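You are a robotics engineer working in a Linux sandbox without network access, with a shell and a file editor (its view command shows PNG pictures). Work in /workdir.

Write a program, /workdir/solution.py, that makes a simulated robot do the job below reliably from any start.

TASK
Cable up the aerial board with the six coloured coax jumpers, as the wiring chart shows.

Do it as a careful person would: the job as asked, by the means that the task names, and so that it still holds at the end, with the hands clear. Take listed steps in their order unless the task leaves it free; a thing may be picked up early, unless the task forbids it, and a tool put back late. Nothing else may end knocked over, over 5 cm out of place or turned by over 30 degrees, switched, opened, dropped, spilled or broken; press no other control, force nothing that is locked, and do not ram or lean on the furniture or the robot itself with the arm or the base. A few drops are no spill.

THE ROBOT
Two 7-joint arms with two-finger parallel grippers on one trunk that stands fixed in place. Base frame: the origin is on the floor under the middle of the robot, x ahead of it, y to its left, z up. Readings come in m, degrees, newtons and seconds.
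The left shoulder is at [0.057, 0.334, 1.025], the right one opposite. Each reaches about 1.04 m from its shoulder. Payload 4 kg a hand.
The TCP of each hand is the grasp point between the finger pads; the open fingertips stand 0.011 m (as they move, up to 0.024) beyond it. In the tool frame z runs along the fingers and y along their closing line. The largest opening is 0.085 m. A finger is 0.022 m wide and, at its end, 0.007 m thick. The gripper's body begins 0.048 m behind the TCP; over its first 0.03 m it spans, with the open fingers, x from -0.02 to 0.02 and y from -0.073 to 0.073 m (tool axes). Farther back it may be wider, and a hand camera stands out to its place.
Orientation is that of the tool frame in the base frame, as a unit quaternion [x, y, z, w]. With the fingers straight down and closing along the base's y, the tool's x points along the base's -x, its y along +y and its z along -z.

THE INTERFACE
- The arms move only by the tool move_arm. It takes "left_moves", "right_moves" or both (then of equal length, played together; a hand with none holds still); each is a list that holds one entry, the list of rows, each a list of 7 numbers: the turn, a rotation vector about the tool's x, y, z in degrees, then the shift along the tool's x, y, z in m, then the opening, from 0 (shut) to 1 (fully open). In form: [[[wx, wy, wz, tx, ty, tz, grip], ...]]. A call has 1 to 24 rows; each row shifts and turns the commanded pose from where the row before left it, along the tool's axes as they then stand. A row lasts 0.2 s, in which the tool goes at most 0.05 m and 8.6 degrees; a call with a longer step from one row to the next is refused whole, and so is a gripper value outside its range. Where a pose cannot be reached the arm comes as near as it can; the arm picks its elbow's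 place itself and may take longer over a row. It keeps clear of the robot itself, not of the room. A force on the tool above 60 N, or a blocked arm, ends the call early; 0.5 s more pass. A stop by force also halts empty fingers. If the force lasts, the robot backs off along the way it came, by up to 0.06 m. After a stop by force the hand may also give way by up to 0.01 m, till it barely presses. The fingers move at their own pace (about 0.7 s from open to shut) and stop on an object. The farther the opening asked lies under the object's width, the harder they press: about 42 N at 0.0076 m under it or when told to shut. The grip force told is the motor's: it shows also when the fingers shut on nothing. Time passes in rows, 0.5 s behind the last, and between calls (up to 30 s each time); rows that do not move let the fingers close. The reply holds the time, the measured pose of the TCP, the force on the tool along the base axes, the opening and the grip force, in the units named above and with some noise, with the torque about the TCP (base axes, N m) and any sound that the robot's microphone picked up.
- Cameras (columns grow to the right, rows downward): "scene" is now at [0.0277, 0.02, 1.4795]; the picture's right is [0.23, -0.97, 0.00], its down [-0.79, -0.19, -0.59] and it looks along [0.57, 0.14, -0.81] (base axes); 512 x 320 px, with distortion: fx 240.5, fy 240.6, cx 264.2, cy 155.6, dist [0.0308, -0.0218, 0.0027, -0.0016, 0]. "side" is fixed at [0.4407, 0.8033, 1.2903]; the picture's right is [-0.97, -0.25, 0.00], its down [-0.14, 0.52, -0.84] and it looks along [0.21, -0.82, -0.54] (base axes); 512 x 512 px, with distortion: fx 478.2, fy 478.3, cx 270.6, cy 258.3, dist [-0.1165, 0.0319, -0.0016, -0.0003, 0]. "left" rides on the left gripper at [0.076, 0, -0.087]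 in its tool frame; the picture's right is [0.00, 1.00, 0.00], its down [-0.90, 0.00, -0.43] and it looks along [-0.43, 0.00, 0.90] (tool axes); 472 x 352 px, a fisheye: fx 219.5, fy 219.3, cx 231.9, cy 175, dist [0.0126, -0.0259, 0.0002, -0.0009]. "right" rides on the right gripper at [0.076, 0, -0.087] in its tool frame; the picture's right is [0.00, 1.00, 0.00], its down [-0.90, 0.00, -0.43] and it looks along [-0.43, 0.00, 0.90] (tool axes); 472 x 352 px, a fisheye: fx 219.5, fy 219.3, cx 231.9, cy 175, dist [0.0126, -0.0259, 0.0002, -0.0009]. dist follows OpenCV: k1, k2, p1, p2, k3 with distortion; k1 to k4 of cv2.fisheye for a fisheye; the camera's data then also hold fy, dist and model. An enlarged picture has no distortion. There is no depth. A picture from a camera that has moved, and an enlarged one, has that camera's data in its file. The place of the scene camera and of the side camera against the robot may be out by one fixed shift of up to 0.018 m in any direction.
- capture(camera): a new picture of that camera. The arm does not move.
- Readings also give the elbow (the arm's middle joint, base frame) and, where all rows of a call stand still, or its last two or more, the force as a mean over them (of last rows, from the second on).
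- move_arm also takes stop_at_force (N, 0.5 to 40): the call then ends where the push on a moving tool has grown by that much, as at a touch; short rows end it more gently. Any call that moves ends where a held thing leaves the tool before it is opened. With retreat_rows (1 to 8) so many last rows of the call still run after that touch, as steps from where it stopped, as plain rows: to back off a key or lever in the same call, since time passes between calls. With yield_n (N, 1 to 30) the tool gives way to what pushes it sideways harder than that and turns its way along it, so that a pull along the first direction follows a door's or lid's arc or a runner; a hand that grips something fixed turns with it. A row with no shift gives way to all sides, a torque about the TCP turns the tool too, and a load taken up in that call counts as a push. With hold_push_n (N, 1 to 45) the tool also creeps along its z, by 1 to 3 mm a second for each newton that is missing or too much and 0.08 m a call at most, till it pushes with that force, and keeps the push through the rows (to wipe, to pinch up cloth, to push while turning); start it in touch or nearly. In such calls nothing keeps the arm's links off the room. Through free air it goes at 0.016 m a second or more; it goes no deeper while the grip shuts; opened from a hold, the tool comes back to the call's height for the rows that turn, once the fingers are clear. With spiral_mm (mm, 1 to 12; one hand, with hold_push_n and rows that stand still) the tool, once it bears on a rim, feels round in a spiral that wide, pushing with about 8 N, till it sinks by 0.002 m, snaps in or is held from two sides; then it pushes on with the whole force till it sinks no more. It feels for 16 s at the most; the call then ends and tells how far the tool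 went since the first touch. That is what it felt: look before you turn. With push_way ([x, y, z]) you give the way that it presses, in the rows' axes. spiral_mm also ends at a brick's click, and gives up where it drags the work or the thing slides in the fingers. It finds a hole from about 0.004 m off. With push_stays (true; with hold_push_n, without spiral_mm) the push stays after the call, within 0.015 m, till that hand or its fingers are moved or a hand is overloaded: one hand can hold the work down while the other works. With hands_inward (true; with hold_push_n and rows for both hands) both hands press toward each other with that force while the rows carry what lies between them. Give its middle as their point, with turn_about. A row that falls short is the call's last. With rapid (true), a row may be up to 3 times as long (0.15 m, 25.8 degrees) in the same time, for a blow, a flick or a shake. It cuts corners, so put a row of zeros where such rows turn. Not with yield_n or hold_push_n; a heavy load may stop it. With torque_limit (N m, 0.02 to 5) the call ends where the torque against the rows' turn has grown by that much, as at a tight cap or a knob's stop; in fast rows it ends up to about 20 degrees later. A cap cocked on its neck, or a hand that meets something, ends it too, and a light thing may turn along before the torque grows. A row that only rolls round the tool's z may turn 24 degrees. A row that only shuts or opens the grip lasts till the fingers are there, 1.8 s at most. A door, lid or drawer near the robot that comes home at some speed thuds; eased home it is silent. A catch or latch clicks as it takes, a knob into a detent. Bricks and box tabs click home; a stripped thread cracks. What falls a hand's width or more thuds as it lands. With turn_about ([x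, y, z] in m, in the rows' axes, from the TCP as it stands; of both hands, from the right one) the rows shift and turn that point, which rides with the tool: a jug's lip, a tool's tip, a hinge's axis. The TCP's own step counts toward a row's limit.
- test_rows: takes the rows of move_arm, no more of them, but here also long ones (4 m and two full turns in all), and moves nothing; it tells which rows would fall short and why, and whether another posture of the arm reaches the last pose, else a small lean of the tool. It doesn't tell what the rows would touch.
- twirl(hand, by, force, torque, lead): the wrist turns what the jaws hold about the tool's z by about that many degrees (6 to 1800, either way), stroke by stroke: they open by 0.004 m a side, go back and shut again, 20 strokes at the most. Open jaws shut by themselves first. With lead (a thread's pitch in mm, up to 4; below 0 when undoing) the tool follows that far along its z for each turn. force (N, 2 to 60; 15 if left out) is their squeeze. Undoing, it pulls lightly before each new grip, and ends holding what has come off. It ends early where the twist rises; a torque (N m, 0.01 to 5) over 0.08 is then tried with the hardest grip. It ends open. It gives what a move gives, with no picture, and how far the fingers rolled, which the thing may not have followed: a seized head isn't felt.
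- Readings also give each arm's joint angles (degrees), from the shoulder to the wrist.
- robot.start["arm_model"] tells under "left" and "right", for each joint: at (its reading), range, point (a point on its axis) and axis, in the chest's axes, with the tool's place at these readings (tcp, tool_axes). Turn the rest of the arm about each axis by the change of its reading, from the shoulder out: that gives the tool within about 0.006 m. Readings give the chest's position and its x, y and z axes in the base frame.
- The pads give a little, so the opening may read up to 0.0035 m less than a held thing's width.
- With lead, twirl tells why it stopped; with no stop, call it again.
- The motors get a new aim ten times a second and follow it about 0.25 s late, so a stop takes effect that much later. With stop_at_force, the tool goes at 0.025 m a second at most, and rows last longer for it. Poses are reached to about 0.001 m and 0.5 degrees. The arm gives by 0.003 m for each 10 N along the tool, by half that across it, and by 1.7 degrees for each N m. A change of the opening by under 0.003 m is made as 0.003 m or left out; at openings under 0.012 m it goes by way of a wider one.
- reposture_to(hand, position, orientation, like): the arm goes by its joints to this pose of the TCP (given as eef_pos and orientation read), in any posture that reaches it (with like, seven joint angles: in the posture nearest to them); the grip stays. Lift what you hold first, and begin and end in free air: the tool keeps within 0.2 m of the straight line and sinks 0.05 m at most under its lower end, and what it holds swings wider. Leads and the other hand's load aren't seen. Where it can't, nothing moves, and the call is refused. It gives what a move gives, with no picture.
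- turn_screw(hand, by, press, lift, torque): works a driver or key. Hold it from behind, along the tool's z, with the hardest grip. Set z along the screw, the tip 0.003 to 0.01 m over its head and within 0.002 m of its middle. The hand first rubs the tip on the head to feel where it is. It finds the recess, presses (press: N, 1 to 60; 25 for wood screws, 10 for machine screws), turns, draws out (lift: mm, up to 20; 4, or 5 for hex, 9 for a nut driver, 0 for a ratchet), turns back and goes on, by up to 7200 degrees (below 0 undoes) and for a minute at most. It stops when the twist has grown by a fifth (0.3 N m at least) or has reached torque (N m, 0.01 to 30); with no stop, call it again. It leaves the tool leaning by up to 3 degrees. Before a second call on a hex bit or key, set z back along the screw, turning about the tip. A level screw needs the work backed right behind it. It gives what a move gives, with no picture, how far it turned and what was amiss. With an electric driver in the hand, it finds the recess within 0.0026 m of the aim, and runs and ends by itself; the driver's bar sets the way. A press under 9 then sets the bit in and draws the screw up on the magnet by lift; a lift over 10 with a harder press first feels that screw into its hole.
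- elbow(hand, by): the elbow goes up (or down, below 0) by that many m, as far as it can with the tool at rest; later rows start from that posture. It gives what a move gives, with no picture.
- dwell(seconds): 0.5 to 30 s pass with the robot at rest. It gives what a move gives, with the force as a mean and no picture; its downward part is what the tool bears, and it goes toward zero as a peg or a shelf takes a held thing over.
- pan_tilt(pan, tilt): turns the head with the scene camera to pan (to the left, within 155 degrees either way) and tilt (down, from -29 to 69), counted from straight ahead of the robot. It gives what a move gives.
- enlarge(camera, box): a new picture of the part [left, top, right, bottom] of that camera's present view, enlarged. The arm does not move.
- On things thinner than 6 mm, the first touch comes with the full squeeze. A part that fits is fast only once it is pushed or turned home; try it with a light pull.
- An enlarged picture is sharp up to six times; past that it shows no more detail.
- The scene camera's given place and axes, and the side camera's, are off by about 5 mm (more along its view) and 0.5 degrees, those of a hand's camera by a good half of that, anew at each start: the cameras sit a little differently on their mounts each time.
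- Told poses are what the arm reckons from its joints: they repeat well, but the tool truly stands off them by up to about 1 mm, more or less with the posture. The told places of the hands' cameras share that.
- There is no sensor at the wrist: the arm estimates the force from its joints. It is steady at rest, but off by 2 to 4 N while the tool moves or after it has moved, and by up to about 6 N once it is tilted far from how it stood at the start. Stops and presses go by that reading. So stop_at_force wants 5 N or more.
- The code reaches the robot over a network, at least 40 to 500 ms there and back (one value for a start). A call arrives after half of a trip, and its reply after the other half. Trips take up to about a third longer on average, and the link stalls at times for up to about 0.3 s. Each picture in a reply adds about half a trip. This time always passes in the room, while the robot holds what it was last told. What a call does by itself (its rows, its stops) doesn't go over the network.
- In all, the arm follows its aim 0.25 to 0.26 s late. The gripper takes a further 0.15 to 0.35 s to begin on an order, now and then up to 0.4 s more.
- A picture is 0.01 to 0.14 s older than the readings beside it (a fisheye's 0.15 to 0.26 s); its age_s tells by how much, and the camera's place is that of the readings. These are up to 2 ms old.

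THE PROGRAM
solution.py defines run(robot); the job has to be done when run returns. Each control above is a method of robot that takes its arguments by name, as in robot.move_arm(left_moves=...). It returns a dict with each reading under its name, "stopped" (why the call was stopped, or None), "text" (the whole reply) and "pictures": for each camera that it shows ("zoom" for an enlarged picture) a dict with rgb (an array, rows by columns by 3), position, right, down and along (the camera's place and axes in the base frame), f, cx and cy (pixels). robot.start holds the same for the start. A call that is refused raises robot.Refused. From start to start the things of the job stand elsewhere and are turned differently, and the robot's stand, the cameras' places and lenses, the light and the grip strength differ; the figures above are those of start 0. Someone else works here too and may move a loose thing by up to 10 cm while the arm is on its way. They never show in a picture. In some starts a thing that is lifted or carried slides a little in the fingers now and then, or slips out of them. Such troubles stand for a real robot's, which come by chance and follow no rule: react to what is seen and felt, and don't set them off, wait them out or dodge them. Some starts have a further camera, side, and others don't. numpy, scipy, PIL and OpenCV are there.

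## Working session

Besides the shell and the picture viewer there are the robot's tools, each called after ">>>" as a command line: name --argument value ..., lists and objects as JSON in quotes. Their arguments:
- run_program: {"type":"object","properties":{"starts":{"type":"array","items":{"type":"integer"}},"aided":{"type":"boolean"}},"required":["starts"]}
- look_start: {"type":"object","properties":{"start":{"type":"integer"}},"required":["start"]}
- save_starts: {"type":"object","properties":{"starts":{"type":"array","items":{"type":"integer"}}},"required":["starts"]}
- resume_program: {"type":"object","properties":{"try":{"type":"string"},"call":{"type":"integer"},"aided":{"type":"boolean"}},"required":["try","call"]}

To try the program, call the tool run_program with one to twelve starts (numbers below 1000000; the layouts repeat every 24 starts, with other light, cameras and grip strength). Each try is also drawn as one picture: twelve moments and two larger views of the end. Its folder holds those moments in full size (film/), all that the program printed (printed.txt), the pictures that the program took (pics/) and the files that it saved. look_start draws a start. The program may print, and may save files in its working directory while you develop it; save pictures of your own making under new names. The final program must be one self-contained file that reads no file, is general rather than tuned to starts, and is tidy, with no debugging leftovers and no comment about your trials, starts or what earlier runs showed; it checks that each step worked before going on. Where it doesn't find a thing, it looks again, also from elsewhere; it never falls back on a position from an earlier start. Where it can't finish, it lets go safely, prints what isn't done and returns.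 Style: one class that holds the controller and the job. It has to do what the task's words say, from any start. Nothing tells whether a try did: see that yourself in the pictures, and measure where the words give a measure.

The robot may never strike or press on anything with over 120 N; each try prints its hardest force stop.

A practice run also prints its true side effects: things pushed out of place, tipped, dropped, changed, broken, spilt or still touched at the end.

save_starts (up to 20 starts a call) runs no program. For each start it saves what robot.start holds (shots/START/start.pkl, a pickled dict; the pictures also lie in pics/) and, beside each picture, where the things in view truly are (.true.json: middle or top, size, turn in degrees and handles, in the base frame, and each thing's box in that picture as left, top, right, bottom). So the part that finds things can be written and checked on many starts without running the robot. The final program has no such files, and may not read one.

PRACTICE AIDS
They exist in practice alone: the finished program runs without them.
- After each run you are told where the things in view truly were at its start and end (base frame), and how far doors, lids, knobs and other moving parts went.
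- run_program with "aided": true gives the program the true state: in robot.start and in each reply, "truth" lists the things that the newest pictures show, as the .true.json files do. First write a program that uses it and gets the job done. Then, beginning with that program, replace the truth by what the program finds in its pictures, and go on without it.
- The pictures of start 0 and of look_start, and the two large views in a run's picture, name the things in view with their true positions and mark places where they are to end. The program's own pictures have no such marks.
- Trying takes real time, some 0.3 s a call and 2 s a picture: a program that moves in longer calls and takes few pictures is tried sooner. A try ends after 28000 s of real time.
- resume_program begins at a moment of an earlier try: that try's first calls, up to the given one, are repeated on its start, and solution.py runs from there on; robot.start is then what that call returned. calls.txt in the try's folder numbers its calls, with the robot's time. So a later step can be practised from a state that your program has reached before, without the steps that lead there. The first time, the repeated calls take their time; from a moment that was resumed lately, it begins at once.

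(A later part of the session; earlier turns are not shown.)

```bash
cd /workdir; cat src/a_head.py src/b_geom.py src/d_arm.py
```

```text
"""Cables up the aerial board with the six coloured coax jumpers.

A jumper is picked off the table by one plug and passed from hand to hand in the air, until each
hand holds one plug upright in a firm grip. Then the plugs are pressed into their sockets.
"""
import itertools
from types import SimpleNamespace as Record

import cv2
import numpy as np
from scipy.optimize import least_squares
from scipy.spatial.transform import Rotation

MM = 0.001
UP = np.array([0.0, 0.0, 1.0])
SIDE = {"left": 1, "right": -1}
OTHER = {"left": "right", "right": "left"}

TABLE_Z = 0.740
SOCKET_HEIGHT = 0.0507
# Socket mouths in the board's frame (mm; x to the back, y to the left).
SOCKETS = {
    "FEED AERIAL": (79, 134), "AMPLIFIER IN": (79, 62), "AMPLIFIER OUT": (79, 2),
    "FLATS 1": (79, -66), "FLATS 2": (79, -110), "FLATS 3": (79, -154),
    "FILTER IN": (0, 134), "FILTER OUT": (0, 82), "SPLITTER IN": (0, 0),
    "SPLITTER A": (0, -54), "SPLITTER B": (0, -100), "SPLITTER C": (0, -146),
}
# The wiring chart: back socket, front socket, and the hand that plugs the back one. The order runs
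# from the middle outward, so that this hand always has a free side to lean over.
WIRING = {
    "white": ("AMPLIFIER IN", "FILTER OUT", "left"),
    "yellow": ("AMPLIFIER OUT", "SPLITTER IN", "right"),
    "blue": ("FLATS 1", "SPLITTER B", "right"),
    "black": ("FEED AERIAL", "FILTER IN", "left"),
    "green": ("FLATS 2", "SPLITTER C", "right"),
    "red": ("FLATS 3", "SPLITTER A", "right"),
}

# A plug along its axis, from its middle toward the tip (mm).
PIN_END, COLLAR_END, BODY_END, BODY_START, SLEEVE_START = 22.0, 13.0, 6.5, -13.2, -23.3
PIN_R, BODY_R, SLEEVE_R, SLEEVE_END_R = 4.6, 6.88, 4.3, 2.9
ARC_POINTS = 36  # so many points of a plug's outline lie on its cross edges
SEATED = 12.3 * MM  # a seated plug's middle stands so far over the socket's mouth
SHADED = {"white": "grey"}  # how a colour looks on a plug that stands upright
LEAST_FIT = {"white": 0.43, "black": 0.38, "blue": 0.28, "green": 0.28, "red": 0.28, "yellow": 0.28}

UPPER_ARM, FOREARM, HAND = 0.4208, 0.3144, 0.3095
FULL_GAP = 0.085
PAD_END = 0.0245  # the fingertips stand so far beyond the TCP when they are shut on a plug
# The grip for plugging, in the tool frame: the plug lies across the pads' corner at 45 degrees.
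GRIP_MIDDLE = np.array([0.0045, 0.0, 0.02])
GRIP_AXIS = np.array([1.0, 0.0, 1.0]) / np.sqrt(2)
HALF_TURN = np.diag([-1.0, -1.0, 1.0])  # rolls the tool so that its camera changes sides

STATION = np.array([0.63, 0.0, 0.98])  # where a plug hangs when it is handed over
ALOFT_Z = 1.0  # an empty hand clears everything on the board at this height
CARRY_Z = 1.18  # and a hanging jumper at this one


# ---------------------------------------------------------------- geometry

def unit(v):
    v = np.asarray(v, float)
    return v / (np.linalg.norm(v, axis=-1, keepdims=True) + 1e-12)


def level(heading):
    """The level unit vector at a heading (degrees from x toward y)."""
    h = np.radians(heading)
    return np.stack([np.cos(h), np.sin(h), 0 * h], -1)


def heading_of(v):
    return float(np.degrees(np.arctan2(v[1], v[0])))


def turn(axis, degrees):
    return Rotation.from_rotvec(unit(axis) * np.radians(degrees)).as_matrix()


def angle(a, b):
    return float(np.degrees(np.arccos(np.clip(unit(a) @ unit(b), -1, 1))))


def across(v):
    """Two unit vectors square to v and to each other."""
    a = unit(np.cross(v, UP if abs(unit(v)[2]) < 0.9 else [1.0, 0, 0]))
    return a, np.cross(unit(v), a)


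def leaning(heading, lean):
    """Tool axes with the fingers leaning toward a heading, the camera behind and below them."""
    t = np.radians(lean)
    z = level(heading) * np.sin(t) - UP * np.cos(t)
    x = -level(heading) * np.cos(t) - UP * np.sin(t)
    return np.column_stack([x, np.cross(z, x), z])


def socket_places(board):
    """The twelve mouths for a board at (x, y, z, heading)."""
    flat = np.column_stack([list(SOCKETS.values()), np.zeros(len(SOCKETS))]) * MM
    return board[:3] + flat @ turn(UP, board[3]).T


# ---------------------------------------------------------------- arms

def shoulder(hand):
    return np.array([0.06, 0.335 * SIDE[hand], 1.025])


def stretch(hand, position, axes):
    """The distance from shoulder to wrist for tool poses."""
    return np.linalg.norm(position - HAND * axes[..., 2] - shoulder(hand), axis=-1)


def postures(hand, position, axes):
    """(discomfort, joint angles) of the arm's postures for a tool pose, the most comfortable first."""
    span = position - HAND * axes[:, 2] - shoulder(hand)
    reach = np.linalg.norm(span)
    if not 0.28 < reach < 0.731:
        return []
    out = span / reach
    along = (UPPER_ARM ** 2 - FOREARM ** 2 + reach ** 2) / (2 * reach)
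    sideways = unit(np.cross(UP, out))
    swivel = np.radians(np.arange(-21.0, 61, 4))
    bend = np.cos(swivel)[:, None] * np.cross(out, sideways) + SIDE[hand] * np.sin(swivel)[:, None] * sideways
    elbow = along * out + np.sqrt(UPPER_ARM ** 2 - along ** 2) * bend
    hinge = unit(np.cross(elbow, span - elbow))
    upper, fore = (np.stack([np.cross(hinge, z), hinge, z], -1) for z in (unit(elbow), unit(span - elbow)))
    first = Rotation.from_matrix(upper).as_euler("ZYZ", degrees=True)
    first = np.where(np.abs(first[:, :1]) > 100, first * [1, -1, 1] + [180, 0, 180], first)
    last = Rotation.from_matrix(fore.transpose(0, 2, 1) @ (axes * [-1, -1, 1])).as_euler("ZYZ", degrees=True)
    joints = np.column_stack([first, np.full(len(swivel), angle(elbow[0], span - elbow[0])), last])
    joints = (joints * np.array([-SIDE[hand], 1, SIDE[hand], 1, SIDE[hand], 1, SIDE[hand]]) + 180) % 360 - 180
    room = ([175, 126, 175, 145, 175, 117, 175] - np.abs(joints)).min(1)
    cost = (((swivel - 0.15) / 0.7) ** 2 + (np.maximum(35 - joints[:, 5], 0) / 20) ** 2
            + (np.maximum(35 - room, 0) / 20) ** 2 + (joints[:, 6] / 250) ** 2)
    return [(float(cost[k]), joints[k]) for k in np.argsort(cost) if room[k] > 8]


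def gripper_points(gap):
    """Points on the outside of the gripper, its fittings and the wrist, in the tool frame."""
    h = gap / 2 / MM
    rings = [(11, h, 24), (11, h + 7, 24), (11, h + 9, 12), (13, h + 17, 3), (14, h + 26, -13), (19, h + 42, -28),
             (20, 70, -50), (30, 70, -78), (38, 38, -110), (40, 40, -160), (42, 42, -220)]
    points = [(i * x, j * y, z) for x, y, z in rings for i in (-1, 0, 1) for j in (-1, 1)]
    points += [(i * x, 0, z) for x, _, z in rings[6:] for i in (-1, 1)]
    points += itertools.product((62, 80, 98), (-17, 17), (-82, -122))
    points += itertools.product([-57], (-16, 16), (-76, -120))
    points += itertools.product((62, 92), (-46, 0, 46), (-148, -172))
    return np.array(points) * MM


def box(middle, heading, half):
    return Record(middle=np.asarray(middle, float), axes=turn(UP, heading), half=np.asarray(half, float))


def clearance(points, boxes):
    """The least distance from sets of points (..., k, 3) to boxes; below zero inside one."""
    least = np.full(points.shape[:-2], np.inf)
    for b in boxes:
        d = np.abs((points - b.middle) @ b.axes) - b.half
        least = np.minimum(least, (np.linalg.norm(np.maximum(d, 0), axis=-1) + np.minimum(d.max(-1), 0)).min(-1))
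    return least


def aloft(hand, position, axes, height):
    """The pose straight above another one, leaning outward as far as the arm's reach asks."""
    position = np.append(position[:2], max(height, position[2]))
    hinge = np.cross(position - shoulder(hand), UP)
    for lean in range(0, 70, 3):
        leaned = turn(hinge, lean) @ axes
        if stretch(hand, position, leaned) < 0.70:
            break
    return position, leaned


def pose_for(middle, axes, grip=GRIP_MIDDLE):
    """The tool pose that puts a point of the tool frame at a place."""
    return middle - axes @ grip, axes


def backed(pose, distance):
    return pose[0] - distance * pose[1][:, 2], pose[1]


def aligned(axes, inner, outer):
    """The least turn of the tool that points a direction of its frame along one of the base frame."""
    return turn(np.cross(axes @ inner, outer), angle(axes @ inner, outer)) @ axes


def lying_grasps(plug):
    """Ways to pinch a lying plug: tool positions, tool axes, openings, and how awkward each way is.

    The hand may lean along the plug, roll round it and stand askew to it. The lowest corner of the
    shut fingers comes level with the plug's underside.
    """
    lean, roll, skew, flip = (a.reshape(-1, 1) for a in np.meshgrid(
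        np.radians(np.arange(-45, 46, 9)), np.radians(np.arange(-15, 16, 5)), np.radians(np.arange(-24, 25, 8)), [1, -1]))
    along = Rotation.from_rotvec(skew * UP).apply(plug.axis)
    flat = unit(np.cross(UP, along))
    closing = flat * np.cos(roll) + np.cross(along, flat) * np.sin(roll)
    down = np.cross(closing, along)
    z = along * np.sin(lean) + down * np.cos(lean)
    axes = np.stack([flip * np.cross(closing, z), flip * closing, z], -1)
    depth = BODY_R * MM - 0.014 * np.abs(np.sin(roll))
    position = (plug.middle - 0.002 * along - PAD_END * z + 0.011 * np.clip(3 * lean, -1, 1) * np.cross(closing, z))
    corner = (position - plug.middle + PAD_END * z - 0.011 * np.sign(lean) * np.cross(closing, z))
    position = position + down * (depth - (corner * down).sum(-1, keepdims=True))
    awkward = (np.degrees(roll) / 7) ** 2 + (np.degrees(skew) / 14) ** 2 + (np.degrees(lean) / 40) ** 2
    return position, axes, 0.025 + 0.02 * np.abs(np.tan(skew[:, 0])), awkward[:, 0]
```

```bash
cd /workdir; cat src/e_job.py
```

```text
class Cabler:
    """The robot's controller and the job. A step that fails raises RuntimeError."""

    def __init__(self, robot):
        self.robot = robot
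        self.now = robot.start
        self.lens = {name: dict(robot.start["pictures"][name], size=robot.start["pictures"][name]["rgb"].shape[1::-1])
                     for name in ("scene", "left", "right")}
        self.mount = {}
        for hand in SIDE:
            (position, axes), camera = self.pose(hand), self.as_view(self.lens[hand])
            self.mount[hand] = (axes.T @ (camera.position - position), camera.axes @ axes)
        self.mount_error = {name: np.zeros(6) for name in self.lens}
        self.opening = {hand: FULL_GAP for hand in SIDE}
        self.held = {hand: None for hand in SIDE}
        self.board = None
        self.fixtures = []
        self.seated = set()
        self.colour = None

    # ------------------------------------------------------------ moving

    def pose(self, hand):
        return np.array(self.now[hand + "_eef_pos"]), Rotation.from_quat(self.now[hand + "_orientation"]).as_matrix()

    def act(self, control, **arguments):
        """Calls a control that gives readings."""
        self.now = getattr(self.robot, control)(**arguments)
        if self.now["stopped"] and "stop_at_force" not in arguments:
            raise RuntimeError(f"{control} was stopped: {self.now['stopped']}")

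    def shift(self, goals, speed=0.16, rest=0, **options):
        """Shifts the aim of each hand by what lies between its pose and its goal, on an eased straight line."""
        legs = {}
        for hand, (position, axes) in goals.items():
            here, frame = self.pose(hand)
            legs[hand] = (frame.T @ (position - here), Rotation.from_matrix(frame.T @ axes).as_rotvec())
        count = int(1 + max(max(np.linalg.norm(way) / (0.2 * speed), np.degrees(np.linalg.norm(spin)) / 5.5)
                            for way, spin in legs.values()))
        t = np.linspace(0, 1, count + 1)
        done = 3 * t ** 2 - 2 * t ** 3
        rows = {}
        for hand, (way, spin) in legs.items():
            part = np.diff(done)[:, None]
            steps = np.hstack([np.degrees(spin) * part, Rotation.from_rotvec(-spin * done[:-1, None]).apply(way) * part])
            rows[hand + "_moves"] = [[*row, self.opening[hand] / FULL_GAP] for row in steps.tolist() + [[0] * 6] * rest]
        for first in range(0, count + rest, 24):
            self.act("move_arm", **{name: [r[first:first + 24]] for name, r in rows.items()}, **options)
            if self.now["stopped"]:
                break

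    def miss(self, goals):
        """How far the hands stand from their goals; a turn counts with a lever of 5 cm."""
        return max(np.linalg.norm(self.pose(hand)[0] - position)
                   + 0.05 * Rotation.from_matrix(self.pose(hand)[1].T @ axes).magnitude()
                   for hand, (position, axes) in goals.items())

    def move(self, goals, within=0.004, speed=0.16, rest=0):
        """Moves hands through free air to {hand: (position, axes)}."""
        for _ in range(3):
            self.shift(goals, speed, rest)
            if self.miss(goals) < within:
                return
        if self.miss(goals) > max(2 * within, 0.006):
            raise RuntimeError("a hand fell short of its goal")

    def travel(self, hand, pose):
        """Takes a hand by its joints to a pose high above the table, in a comfortable posture."""
        for _, joints in postures(hand, *pose):
            try:
                return self.act("reposture_to", hand=hand, position=pose[0].tolist(), like=joints.tolist(),
                                orientation=Rotation.from_matrix(pose[1]).as_quat().tolist())
            except self.robot.Refused:
                continue
        raise RuntimeError(f"the {hand} arm finds no way to its goal")

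    def grip(self, hand, opening):
        """Opens or shuts the fingers and gives the gap that they reach."""
        self.opening[hand] = opening
        self.act("move_arm", **{hand + "_moves": [[[0] * 6 + [opening / FULL_GAP]] * 3]})
        return self.now[hand + "_finger_gap"]

    def park(self, hand, roll=None):
        """Takes a hand up and out to its side, clear of the board and of the scene camera's view."""
        position, axes = self.pose(hand)
        if position[2] < ALOFT_Z - 0.02:
            self.move({hand: aloft(hand, position, axes, ALOFT_Z)}, 0.01)
        place = np.array([0.47, 0.42 * SIDE[hand], 1.12])
        if np.linalg.norm(position - place) > 0.02:
            choices = [turn(UP, -SIDE[hand] * heading) @ leaning(-90 * SIDE[hand], 0) for heading in (0, 90, 180)]
            roll = self.now[hand + "_joint angles"][6] if roll is None else roll
            axes = min(choices, key=lambda a: abs(postures(hand, place, a)[0][1][6] - roll))
            self.travel(hand, (place, axes))

    # ------------------------------------------------------------ looking

    @staticmethod
    def as_view(picture):
        return Record(rgb=picture["rgb"], position=np.array(picture["position"]), f=picture["f"],
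                      axes=np.array([picture[k] for k in ("right", "down", "along")]),
                      centre=np.array([picture["cx"], picture["cy"]]))

    def raw_look(self, camera, point, width):
        """An enlarged picture of so many metres round a point, with the camera's place as it is told."""
        lens = self.lens[camera]
        if camera == "scene":
            eye, frame = self.as_view(lens).position, self.as_view(lens).axes
        else:
            position, axes = self.pose(camera)
            eye, frame = position + axes @ self.mount[camera][0], self.mount[camera][1] @ axes.T
        ray = frame @ (point - eye)
        off = np.arctan2(np.hypot(*ray[:2]), ray[2])
        pixel = lens["f"] * unit(ray[:2]) * (np.tan(off) if camera == "scene" else off) + [lens["cx"], lens["cy"]]
        size = np.array(lens["size"])
        half = lens["f"] * width / 2 / (ray[2] if camera == "scene" else np.linalg.norm(ray))
        half = np.minimum(half * (size / size[0] if camera == "scene" else 1), size / 2)
        pixel = np.clip(pixel, half, size - half)
        reply = self.robot.enlarge(camera=camera, box=[int(round(v)) for v in (*(pixel - half), *(pixel + half))])
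        return self.as_view(reply["pictures"]["zoom"])

    def look(self, camera, point, width):
        return remounted(self.raw_look(camera, point, width), self.mount_error[camera])

    def table_tiles(self):
        """The middles of six scene pictures that cover the table within the arms' reach."""
        y = 0.03 if self.board is None else self.board[1] + 0.02
        return [np.array([x, y + dy, TABLE_Z]) for x in (0.57, 0.82) for dy in (0.31, 0.0, -0.31)]

    # ------------------------------------------------------------ the board

    def survey(self):
        """Finds the board and the tray, and sets the three cameras right by the board's sockets."""
        self.act("pan_tilt", pan=0, tilt=47)
        self.lens["scene"].update(self.robot.capture(camera="scene")["pictures"]["scene"])
        shots = [("scene", self.raw_look("scene", tile, 0.42)) for tile in self.table_tiles()]
        guess = np.array([0.65, 0.03, TABLE_Z + SOCKET_HEIGHT, 0])
        board, fit = match_board([view for _, view in shots], guess, (0.17, 0.22), np.arange(-30, 30.5))
        if fit < 3.5:
            raise RuntimeError("the aerial board was not found")
        middle = socket_places(board).mean(0)
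        for hand, side in SIDE.items():
            for axes in (leaning(0, 30), leaning(-60 * side, 30) @ HALF_TURN,
                         leaning(-90 * side, 12), leaning(-75 * side, 38)):
                eye = middle - 0.27 * axes @ self.mount[hand][1][2]
                position = eye - axes @ self.mount[hand][0]
                if postures(hand, position, axes):
                    self.travel(hand, (position, axes))
                    self.act("dwell", seconds=0.5)
                    shots.append((hand, self.raw_look(hand, middle, 0.33)))
            self.park(hand)
        guesses = [board if camera == "scene" else match_board([view], board, (0.04, 0.04), [-2, -1, 0, 1, 2])[0]
                   for camera, view in shots]
        self.board = board
        for reach in (0.005, 0.002):
            self.adjust(shots, guesses, reach)
            guesses = [self.board] * len(shots)
        self.fixtures = self.board_boxes() + self.tray_boxes(
            [remounted(view, self.mount_error["scene"]) for camera, view in shots if camera == "scene"])

    def adjust(self, shots, guesses, reach):
        """Fits the board's pose and the cameras' mount errors to the socket mouths in all shots."""
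        seen = []
        for (camera, view), guess in zip(shots, guesses):
            mouths = spot_mouths(remounted(view, self.mount_error[camera]), socket_places(guess), reach)
            if mouths:
                seen.append((camera, view, [m[0] for m in mouths], np.array([m[1] for m in mouths])))
        cameras = list(self.mount_error)

        def misfits(x):
            places, errors = socket_places(x[:4]), dict(zip(cameras, x[4:].reshape(-1, 6)))
            return [(project(remounted(view, errors[camera]), places[index]) - pixels)
                    * pixel_size(view, places.mean(0)) / MM for camera, view, index, pixels in seen]

        def residuals(x):
            return np.concatenate([m.ravel() for m in misfits(x)] + [30 * x[4:]])

        start = np.concatenate([self.board, *self.mount_error.values()])
        x = least_squares(residuals, start, loss="soft_l1", f_scale=0.4, x_scale=[MM] * 3 + [0.3] + [MM] * 18).x
        for camera in cameras:
            good = [(np.hypot(*m.T) < 1.2).sum() for m, s in zip(misfits(x), seen) if s[0] == camera]
            if sum(good) < (8 if camera == "scene" else 16):
                raise RuntimeError(f"the {camera} camera saw too few sockets")
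        self.board, self.mount_error = x[:4], dict(zip(cameras, x[4:].reshape(-1, 6)))

    def socket(self, name):
        return socket_places(self.board)[list(SOCKETS).index(name)]

    def table_z(self):
        return self.board[2] - SOCKET_HEIGHT

    def board_boxes(self):
        """The base plate and the two rows of modules."""
        spans = [((-67, 137), (-188, 161), -30), ((-53, 14), (-172, 157), -8), ((60, 135), (-181, 154), -8)]
        return [box(self.board[:3] + turn(UP, self.board[3]) @ [np.mean(x), np.mean(y), top - 50] * MM, self.board[3],
                    np.array([np.ptp(x) / 2, np.ptp(y) / 2, 50]) * MM) for x, y, top in spans]

    def tray_boxes(self, views):
        """The blue tray: the ground on which both its foot and its rim lie within its outline."""
        step, rim, inside = 2 * MM, 0.047, []
        for height in (0, rim):
            grid = plane_grid(np.array([0.75, 0.1, self.table_z() + height]), level(0), level(90), (0.35, 0.6), step)
            blue = np.any([(sample(colour_maps(v.rgb, "blue")[0], project(v, grid)) > 0.3)
                           & in_picture(v, project(v, grid)) for v in views], 0).astype(np.uint8)
            blobs, _ = cv2.findContours(cv2.dilate(blue, np.ones((2, 2))), cv2.RETR_EXTERNAL, cv2.CHAIN_APPROX_SIMPLE)
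            if not blobs:
                return []
            inside.append(cv2.fillConvexPoly(0 * blue, cv2.convexHull(max(blobs, key=cv2.contourArea)), 1))
        ground = grid[(inside[0] & inside[1]) > 0]
        if len(ground) * step ** 2 < 0.012:
            return []
        middle, size, heading = cv2.minAreaRect(ground[:, :2].astype(np.float32))
        return [box([*middle, self.table_z()], heading, [size[0] / 2, size[1] / 2, rim])]

    def cable_boxes(self):
        """The room that the jumpers on the board take up."""
        ends = [(self.socket(back), self.socket(front)) for back, front, _ in WIRING.values() if back in self.seated]
        return [box((a + b) / 2, heading_of(a - b), [np.linalg.norm(a - b) / 2 + 0.01, 0.012, 0.12]) for a, b in ends]

    # ------------------------------------------------------------ picking a jumper up

    def lying_plugs(self, view, middle, half, count):
        """Plugs of the present colour that lie on the table round a point, the clearest first."""
        middle = np.append(middle[:2], self.table_z() + BODY_R * MM)
        guesses = plug_candidates(view, self.colour, middle, level(0), level(90), half,
                                  level(np.arange(0.0, 360, 10)), count)
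        plugs = [fit_plug([view], self.colour, guess, 2 * MM * level(np.array([0, 90])), 0.1 * UP, blurs=(0.8, 0.4))
                 for guess in guesses if guess.score > LEAST_FIT[self.colour]]
        return distinct([p for p in plugs if p.score > LEAST_FIT[self.colour]])

    def search_table(self):
        """Both plugs of the present jumper, as the scene camera finds them."""
        plugs = []
        for tile in self.table_tiles():
            plugs += self.lying_plugs(self.look("scene", tile, 0.42), tile, (0.17, 0.2), 5)
        plugs = [p for p in distinct(plugs) if clearance(p.middle[None], self.fixtures) > 0]
        if not plugs:
            raise RuntimeError(f"the {self.colour} jumper was not found")
        return plugs[:2]

    def plan_grasp(self, plugs, others, hands, like=None):
        """The best way for one of the hands to take one of the lying plugs."""
        gap, best = 0.028, None
        for plug in plugs:
            positions, axes, awkward = lying_grasps(plug, gap)
            points = positions[:, None] + gripper_points(gap) @ axes.transpose(0, 2, 1)
            loose = [box(p.middle, heading_of(p.axis), [0.022, 0.007, 0.007]) for p in others
                     if np.linalg.norm(p.middle - plug.middle) > 0.012]
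            way = points[:, None] - np.array([0, 0.025, 0.05])[:, None, None] * axes[:, None, None, :, 2]
            room = np.minimum(clearance(way, self.fixtures).min(1), points[:, 18:, 2].min(1) - self.table_z())
            soft = clearance(way, loose + self.cable_boxes()).min(1)
            awkward = awkward + (np.maximum(0.010 - room, 0) + np.maximum(0.006 - soft, 0)) / 0.002
            if like is not None:
                awkward = awkward + np.degrees(Rotation.from_matrix(like.T @ axes).magnitude()) / 10
            for hand in hands:
                reach = np.maximum(*(stretch(hand, positions - d * axes[:, :, 2], axes) for d in (0, 0.05)))
                costs = awkward + np.maximum(reach - 0.70, 0) / 0.015 + np.where((room > 0.002) & (reach < 0.729), 0, np.inf)
                for k in np.argsort(costs)[:120]:
                    cost = costs[k] + min([c for c, _ in postures(hand, positions[k], axes[k])], default=np.inf)
                    if cost < (best.cost if best else np.inf):
                        best = Record(cost=cost, hand=hand, plug=plug, pose=(positions[k], axes[k]), gap=gap)
        if best is None:
            raise RuntimeError(f"no hand can get at the {self.colour} jumper")
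        return best
< truncated lines 266-283 >
...t(near + plugs), [hand], grasp.pose[1])
            if self.miss({hand: backed(grasp.pose, 0.05)}) < 0.015:
                break
        self.move({hand: backed(grasp.pose, 0.015)}, 0.002)
        self.shift({hand: grasp.pose}, stop_at_force=12)
        if self.miss({hand: grasp.pose}) > 0.005:
            raise RuntimeError("the fingers met something on their way to the plug")
        self.take(hand, grasp.plug)
        self.move({hand: backed(self.pose(hand), 0.04)}, speed=0.08)
        self.move({hand: aloft(hand, *self.pose(hand), CARRY_Z)}, 0.01, speed=0.11)

    def take(self, hand, plug):
        """Shuts the fingers on a plug and notes how it lies in them."""
        position, axes = self.pose(hand)
        if abs(self.grip(hand, 0.0) - 2 * BODY_R * MM) > 0.003:
            self.grip(hand, 0.03)
            raise RuntimeError("the fingers did not shut on the plug")
        flat = np.array([1.0, 0.0, 1.0])
        self.held[hand] = Record(middle=flat * (axes.T @ (plug.middle - position)),
                                 axis=unit(flat * (axes.T @ plug.axis)), firm=False)

    # ------------------------------------------------------------ from hand to hand

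    def heading(self, hand):
        """Where a hand's fingers lean when it plugs: from the side at the back row, from the front otherwise."""
        return self.board[3] - (80 * SIDE[hand] if hand == WIRING[self.colour][2] else 0)

    def held_plug(self, hand):
        position, axes = self.pose(hand)
        return Record(middle=position + axes @ self.held[hand].middle, axis=axes @ self.held[hand].axis)

    def hanging_pose(self, hand):
        """The pose in which a hand lets its jumper's other plug hang at the station."""
        held = self.held[hand]
        axes = min((leaning(self.heading(hand), 35 if held.firm else 45) @ roll for roll in (np.eye(3), HALF_TURN)),
                   key=lambda a: (a @ held.axis)[2])
        slope = (axes @ held.axis)[2]
        drop, ahead = (np.interp(slope, [-1, -0.7, 0], span) for span in ([0.155, 0.19, 0.23], [0.05, 0.08, 0.06]))
        return pose_for(STATION + drop * UP - ahead * level(self.heading(hand)), axes, held.middle)

    def hanging_plug(self, view, expected, half, depths):
        """The plug of the present colour that hangs round a point, or None."""
        plug = find_hanging(view, self.colour, expected, half, depths)
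        return plug if plug.score > 0.28 else None

    def take_hanging(self, hand):
        """Takes the plug that hangs from the other hand, in the grip for plugging."""
        holder = OTHER[hand]
        pose = self.hanging_pose(holder)
        if self.miss({holder: pose}) > 0.01:
            self.park(hand)
            self.travel(holder, pose)
        upright, ahead = leaning(self.heading(hand), 45), level(self.heading(hand))
        self.grip(hand, 0.06)
        self.travel(hand, pose_for(STATION - 0.13 * ahead + 0.05 * UP, upright))
        for aside, up in ((0, 0.04), (0.05, 0.0), (-0.05, 0.07), (0, -0.02)):
            self.move({hand: pose_for(STATION - 0.11 * ahead + aside * upright[:, 1] + up * UP, upright)}, rest=2)
            plug = self.hanging_plug(self.look(hand, STATION, 0.22), STATION, 0.085, np.arange(-0.07, 0.08, 0.02))
            if plug:
                break
        else:
            raise RuntimeError("the hanging plug was not found")
        for standoff, within in ((0.04, 0.008), (0.0, 0.002)):
            for attempt in range(5):
                axes = self.pose(hand)[1]
                if angle(axes @ GRIP_AXIS, plug.axis) > 5:
                    axes = aligned(upright, GRIP_AXIS, plug.axis)
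                goal = {hand: backed(pose_for(plug.middle, axes), standoff)}
                if self.miss(goal) > within:
                    self.move(goal, within, speed=0.05 + 2 * standoff, rest=2)
                before, plug = plug, self.hanging_plug(self.look(hand, plug.middle, 0.1), plug.middle, 0.02, (-0.01, 0, 0.01))
                if plug is None:
                    raise RuntimeError("the hanging plug was lost from sight")
                if np.linalg.norm(plug.middle - before.middle) < 0.003:
                    break
        self.take(hand, plug)
        self.check_grip(hand)

    def check_grip(self, hand):
        """Measures how the plug lies in a hand, and whether that grip will do for plugging."""
        position, axes = self.pose(hand)
        plug = self.held_plug(hand)
        plug = fit_held(self.look(hand, plug.middle, 0.07), self.colour, plug, axes)
        middle, axis = axes.T @ (plug.middle - position), axes.T @ plug.axis
        corner = np.array([0.011, 0, PAD_END]) - middle
        firm = (plug.score > 0.17 and angle(axis, GRIP_AXIS) < 13
                and 0.002 < corner @ axis < 0.011 and np.linalg.norm(np.cross(corner, axis)) < 0.007)
        self.held[hand] = Record(middle=middle, axis=axis, firm=bool(firm))

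    def hand_over(self, giver):
        """Lowers the giver's plug ahead of the other hand's and lets go, so that it hangs from that hand."""
        keeper = OTHER[giver]
        if self.held_plug(giver).middle[2] > self.held_plug(keeper).middle[2] - 0.1:
            top = self.hanging_pose(keeper)
            kept = top[0] + top[1] @ self.held[keeper].middle
            axes = self.pose(giver)[1]
            axes = turn(UP, self.heading(giver) - heading_of(axes[:, 2])) @ axes
            ahead = level(self.heading(keeper))
            for lower, offset in ((0.06, 0.12 * unit(ahead - level(self.heading(giver))) - 0.02 * UP),
                                  (0.0, 0.09 * ahead - 0.1 * UP)):
                self.move({keeper: (top[0] - lower * UP, top[1]),
                           giver: pose_for(kept + offset, axes, self.held[giver].middle)}, 0.01, speed=0.1)
        self.held[giver] = None
        self.grip(giver, 0.06)
        position, axes = self.pose(giver)
        self.move({giver: (position - 0.12 * level(self.heading(giver)) + 0.02 * UP, axes)}, 0.01)

    # ------------------------------------------------------------ plugging

    def over(self, hand, mouth, height):
        """The pose that holds a hand's plug upright, so high above where it is seated."""
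        axes = aligned(leaning(self.heading(hand), 45), self.held[hand].axis, -UP)
        return pose_for(mouth + (SEATED + height) * UP, axes, self.held[hand].middle)

    def waiting_place(self):
        """Where the front plug waits while the back one is worked on: a little short of its own socket."""
        back, front = (self.socket(name) for name in WIRING[self.colour][:2])
        return back + 0.12 * unit(front - back - 0.04 * level(self.board[3]))

    def carry_to_board(self):
        """Brings both plugs level with each other, and then down over their sockets."""
        back, _, back_hand = WIRING[self.colour]
        places = {back_hand: self.socket(back), OTHER[back_hand]: self.waiting_place()}
        if abs(np.subtract(*(self.held_plug(hand).middle[2] for hand in SIDE))) > 0.07:
            middle = np.mean(list(places.values()), 0)
            self.move({hand: self.over(hand, STATION + place - middle, 0.04) for hand, place in places.items()},
                      0.01, speed=0.1)
        for heights in ((0.18, 0.2), (0.06, 0.1)):
            self.move({hand: self.over(hand, place, height) for (hand, place), height in zip(places.items(), heights)},
                      0.006, speed=0.11, rest=2)

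    def plug_in(self, hand, name):
        """Presses the held plug into a socket till it clicks, tries it with a light pull and lets go."""
        mouth = self.socket(name)
        self.move({hand: self.over(hand, mouth, 0.06)}, speed=0.1, rest=2)
        view = self.look(hand, mouth, 0.07)
        for _, pixel in spot_mouths(view, [mouth], 0.004):
            ray = np.append((pixel - view.centre) / view.f, 1) @ view.axes
            mouth = view.position + ray * (mouth[2] - view.position[2]) / ray[2]
        self.move({hand: self.over(hand, mouth, 0.025)}, speed=0.08, rest=2)
        self.check_grip(hand)
        if not self.held[hand].firm:
            raise RuntimeError("the plug has shifted in the fingers")
        ahead = level(self.heading(hand))
        for forth, aside in ((0, 0), (2, 0), (-2, 0), (0, 1.8), (0, -1.8), (4, 0), (-4, 0)):
            aim = mouth + MM * (forth * ahead + aside * np.cross(UP, ahead))
            self.move({hand: self.over(hand, aim, 0.013)}, 0.0007, speed=0.05)
            if self.press_home(hand, mouth):
                break
        else:
            self.held[hand].firm = False
            raise RuntimeError(f"the plug did not click into {name}")
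        self.seated.add(name)
        self.held[hand] = None
        self.grip(hand, 0.028)
        self.move({hand: backed(self.pose(hand), 0.09)}, 0.01, speed=0.08)

    def press_home(self, hand, mouth):
        """Presses in stages, harder only while the plug sinks. True if it clicks and bears a light pull.

        The arm is a spring, so the push grows with how far its aim lies below the hand.
        """
        start, pushed = self.pose(hand)[0][2], 0.0
        for stage, highest in ((0.0125, 0.009), (0.005, 0.0077), (0.011, 0.006), (0.004, 0.005), (0.004, 0.0)):
            height = self.press(hand, mouth, stage)
            pushed += stage
            if self.heard("snap"):
                self.lift(hand, pushed - (start - self.pose(hand)[0][2]) + 0.001)
                if not self.heard("pop"):
                    return True
                pushed = start - self.pose(hand)[0][2]
                break
            if height > highest:
                break
        self.lift(hand, pushed)
        return False

    def heard(self, sound):
        return sound in str(self.now.get("heard"))

    def lift(self, hand, by):
        position, axes = self.pose(hand)
        self.shift({hand: (position + by * UP, axes)}, speed=0.02)

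    def press(self, hand, mouth, by):
        """Lowers a hand's aim, and gives how far its plug then stands above where it is seated."""
        self.lift(hand, -by)
        return self.held_plug(hand).middle[2] - mouth[2] - SEATED

    def unplug(self):
        """Draws the present jumper's back plug again, so that its front plug can be taken anew."""
        back, _, hand = WIRING[self.colour]
        other = OTHER[hand]
        if self.held[other]:
            self.move({other: pose_for(self.waiting_place() + 0.11 * UP, self.pose(other)[1], self.held[other].middle)})
        else:
            self.park(other)
        plug = Record(middle=self.socket(back) + SEATED * UP, axis=-UP)
        pose = pose_for(plug.middle, leaning(self.heading(hand), 45))
        self.grip(hand, 0.03)
        if self.miss({hand: backed(pose, 0.09)}) > 0.05:
            self.travel(hand, aloft(hand, *backed(pose, 0.09), ALOFT_Z))
        self.move({hand: backed(pose, 0.05)})
        self.move({hand: pose}, 0.002, speed=0.04)
        self.take(hand, plug)
        self.seated.discard(back)
        self.lift(hand, 0.05)
        self.check_grip(hand)
        self.raise_hands()

    # ------------------------------------------------------------ the job

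    def feel_grips(self):
        """Notes which hands have lost their plugs, and opens them."""
        for hand in SIDE:
            if self.held[hand] and abs(self.now[hand + "_finger_gap"] - 2 * BODY_R * MM) > 0.003:
                self.held[hand] = None
                self.grip(hand, 0.03)

    def raise_hands(self):
        """Takes the hands straight up from the work, as far as the jumper allows."""
        holders = [hand for hand in SIDE if self.held[hand]]
        for hand in SIDE:
            if hand not in holders and self.pose(hand)[0][2] < ALOFT_Z - 0.02:
                self.move({hand: backed(self.pose(hand), 0.06)}, 0.01, speed=0.08)
                self.move({hand: aloft(hand, *self.pose(hand), ALOFT_Z)}, 0.01)
        if holders:
            tethered = WIRING[self.colour][0] in self.seated
            height = self.board[2] + 0.09 if tethered else ALOFT_Z if len(holders) == 2 else CARRY_Z
            rise = height - min(self.pose(hand)[0][2] for hand in holders)
            if rise > 0.01:
                self.move({hand: aloft(hand, *self.pose(hand), self.pose(hand)[0][2] + rise) for hand in holders},
                          0.01, speed=0.1)

    def next_step(self):
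        """Does what the present jumper needs next, as it lies, hangs or is held."""
        back, front, back_hand = WIRING[self.colour]
        self.feel_grips()
        holders = [hand for hand in SIDE if self.held[hand]]
        loose = [hand for hand in holders if not self.held[hand].firm]
        if back in self.seated:
            if holders and not loose:
                self.plug_in(OTHER[back_hand], front)
            else:
                self.unplug()
        elif not holders:
            self.pick_up()
        elif len(holders) == 1:
            self.take_hanging(OTHER[holders[0]])
        elif loose:
            self.hand_over(min(loose, key=lambda hand: self.held_plug(hand).middle[2]))
        else:
            self.carry_to_board()
            self.plug_in(back_hand, back)

    def connect(self):
        """Works on the present jumper till both its plugs are seated. A failed step is tried again."""
        failed = False
        for _ in range(24):
            if WIRING[self.colour][1] in self.seated:
                return
            try:
                if failed:
                    failed = False
                    self.act("dwell", seconds=0.5)
                    self.feel_grips()
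                    self.raise_hands()
                self.next_step()
            except (RuntimeError, self.robot.Refused) as trouble:
                print(f"{self.colour} jumper: {trouble}")
                failed = True
        self.let_go()

    def let_go(self):
        """Leaves a held jumper hanging from its seated plug, or else lays it on the table beside the board."""
        self.feel_grips()
        if all(self.held.values()):
            self.hand_over(min(SIDE, key=lambda hand: self.held_plug(hand).middle[2]))
        for hand, side in SIDE.items():
            if self.held[hand] and WIRING[self.colour][0] not in self.seated:
                self.park(OTHER[hand])
                spot = socket_places(self.board).mean(0) + 0.245 * level(self.board[3] + 90 * side)
                axes = leaning(-90 * side, 10)
                self.travel(hand, (np.append(spot[:2] + [0.08, 0], CARRY_Z), axes))
                self.move({hand: (np.append(spot[:2], self.table_z() + 0.06), axes)}, 0.01, speed=0.1)
            self.held[hand] = None
            self.grip(hand, 0.03)
        self.raise_hands()

    def run(self):
        if self.board is None:
            for hand in SIDE:
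                self.park(hand)
            self.survey()
        for self.colour in WIRING:
            self.connect()
        for hand in SIDE:
            self.park(hand)


def run(robot):
    Cabler(robot).run()
```

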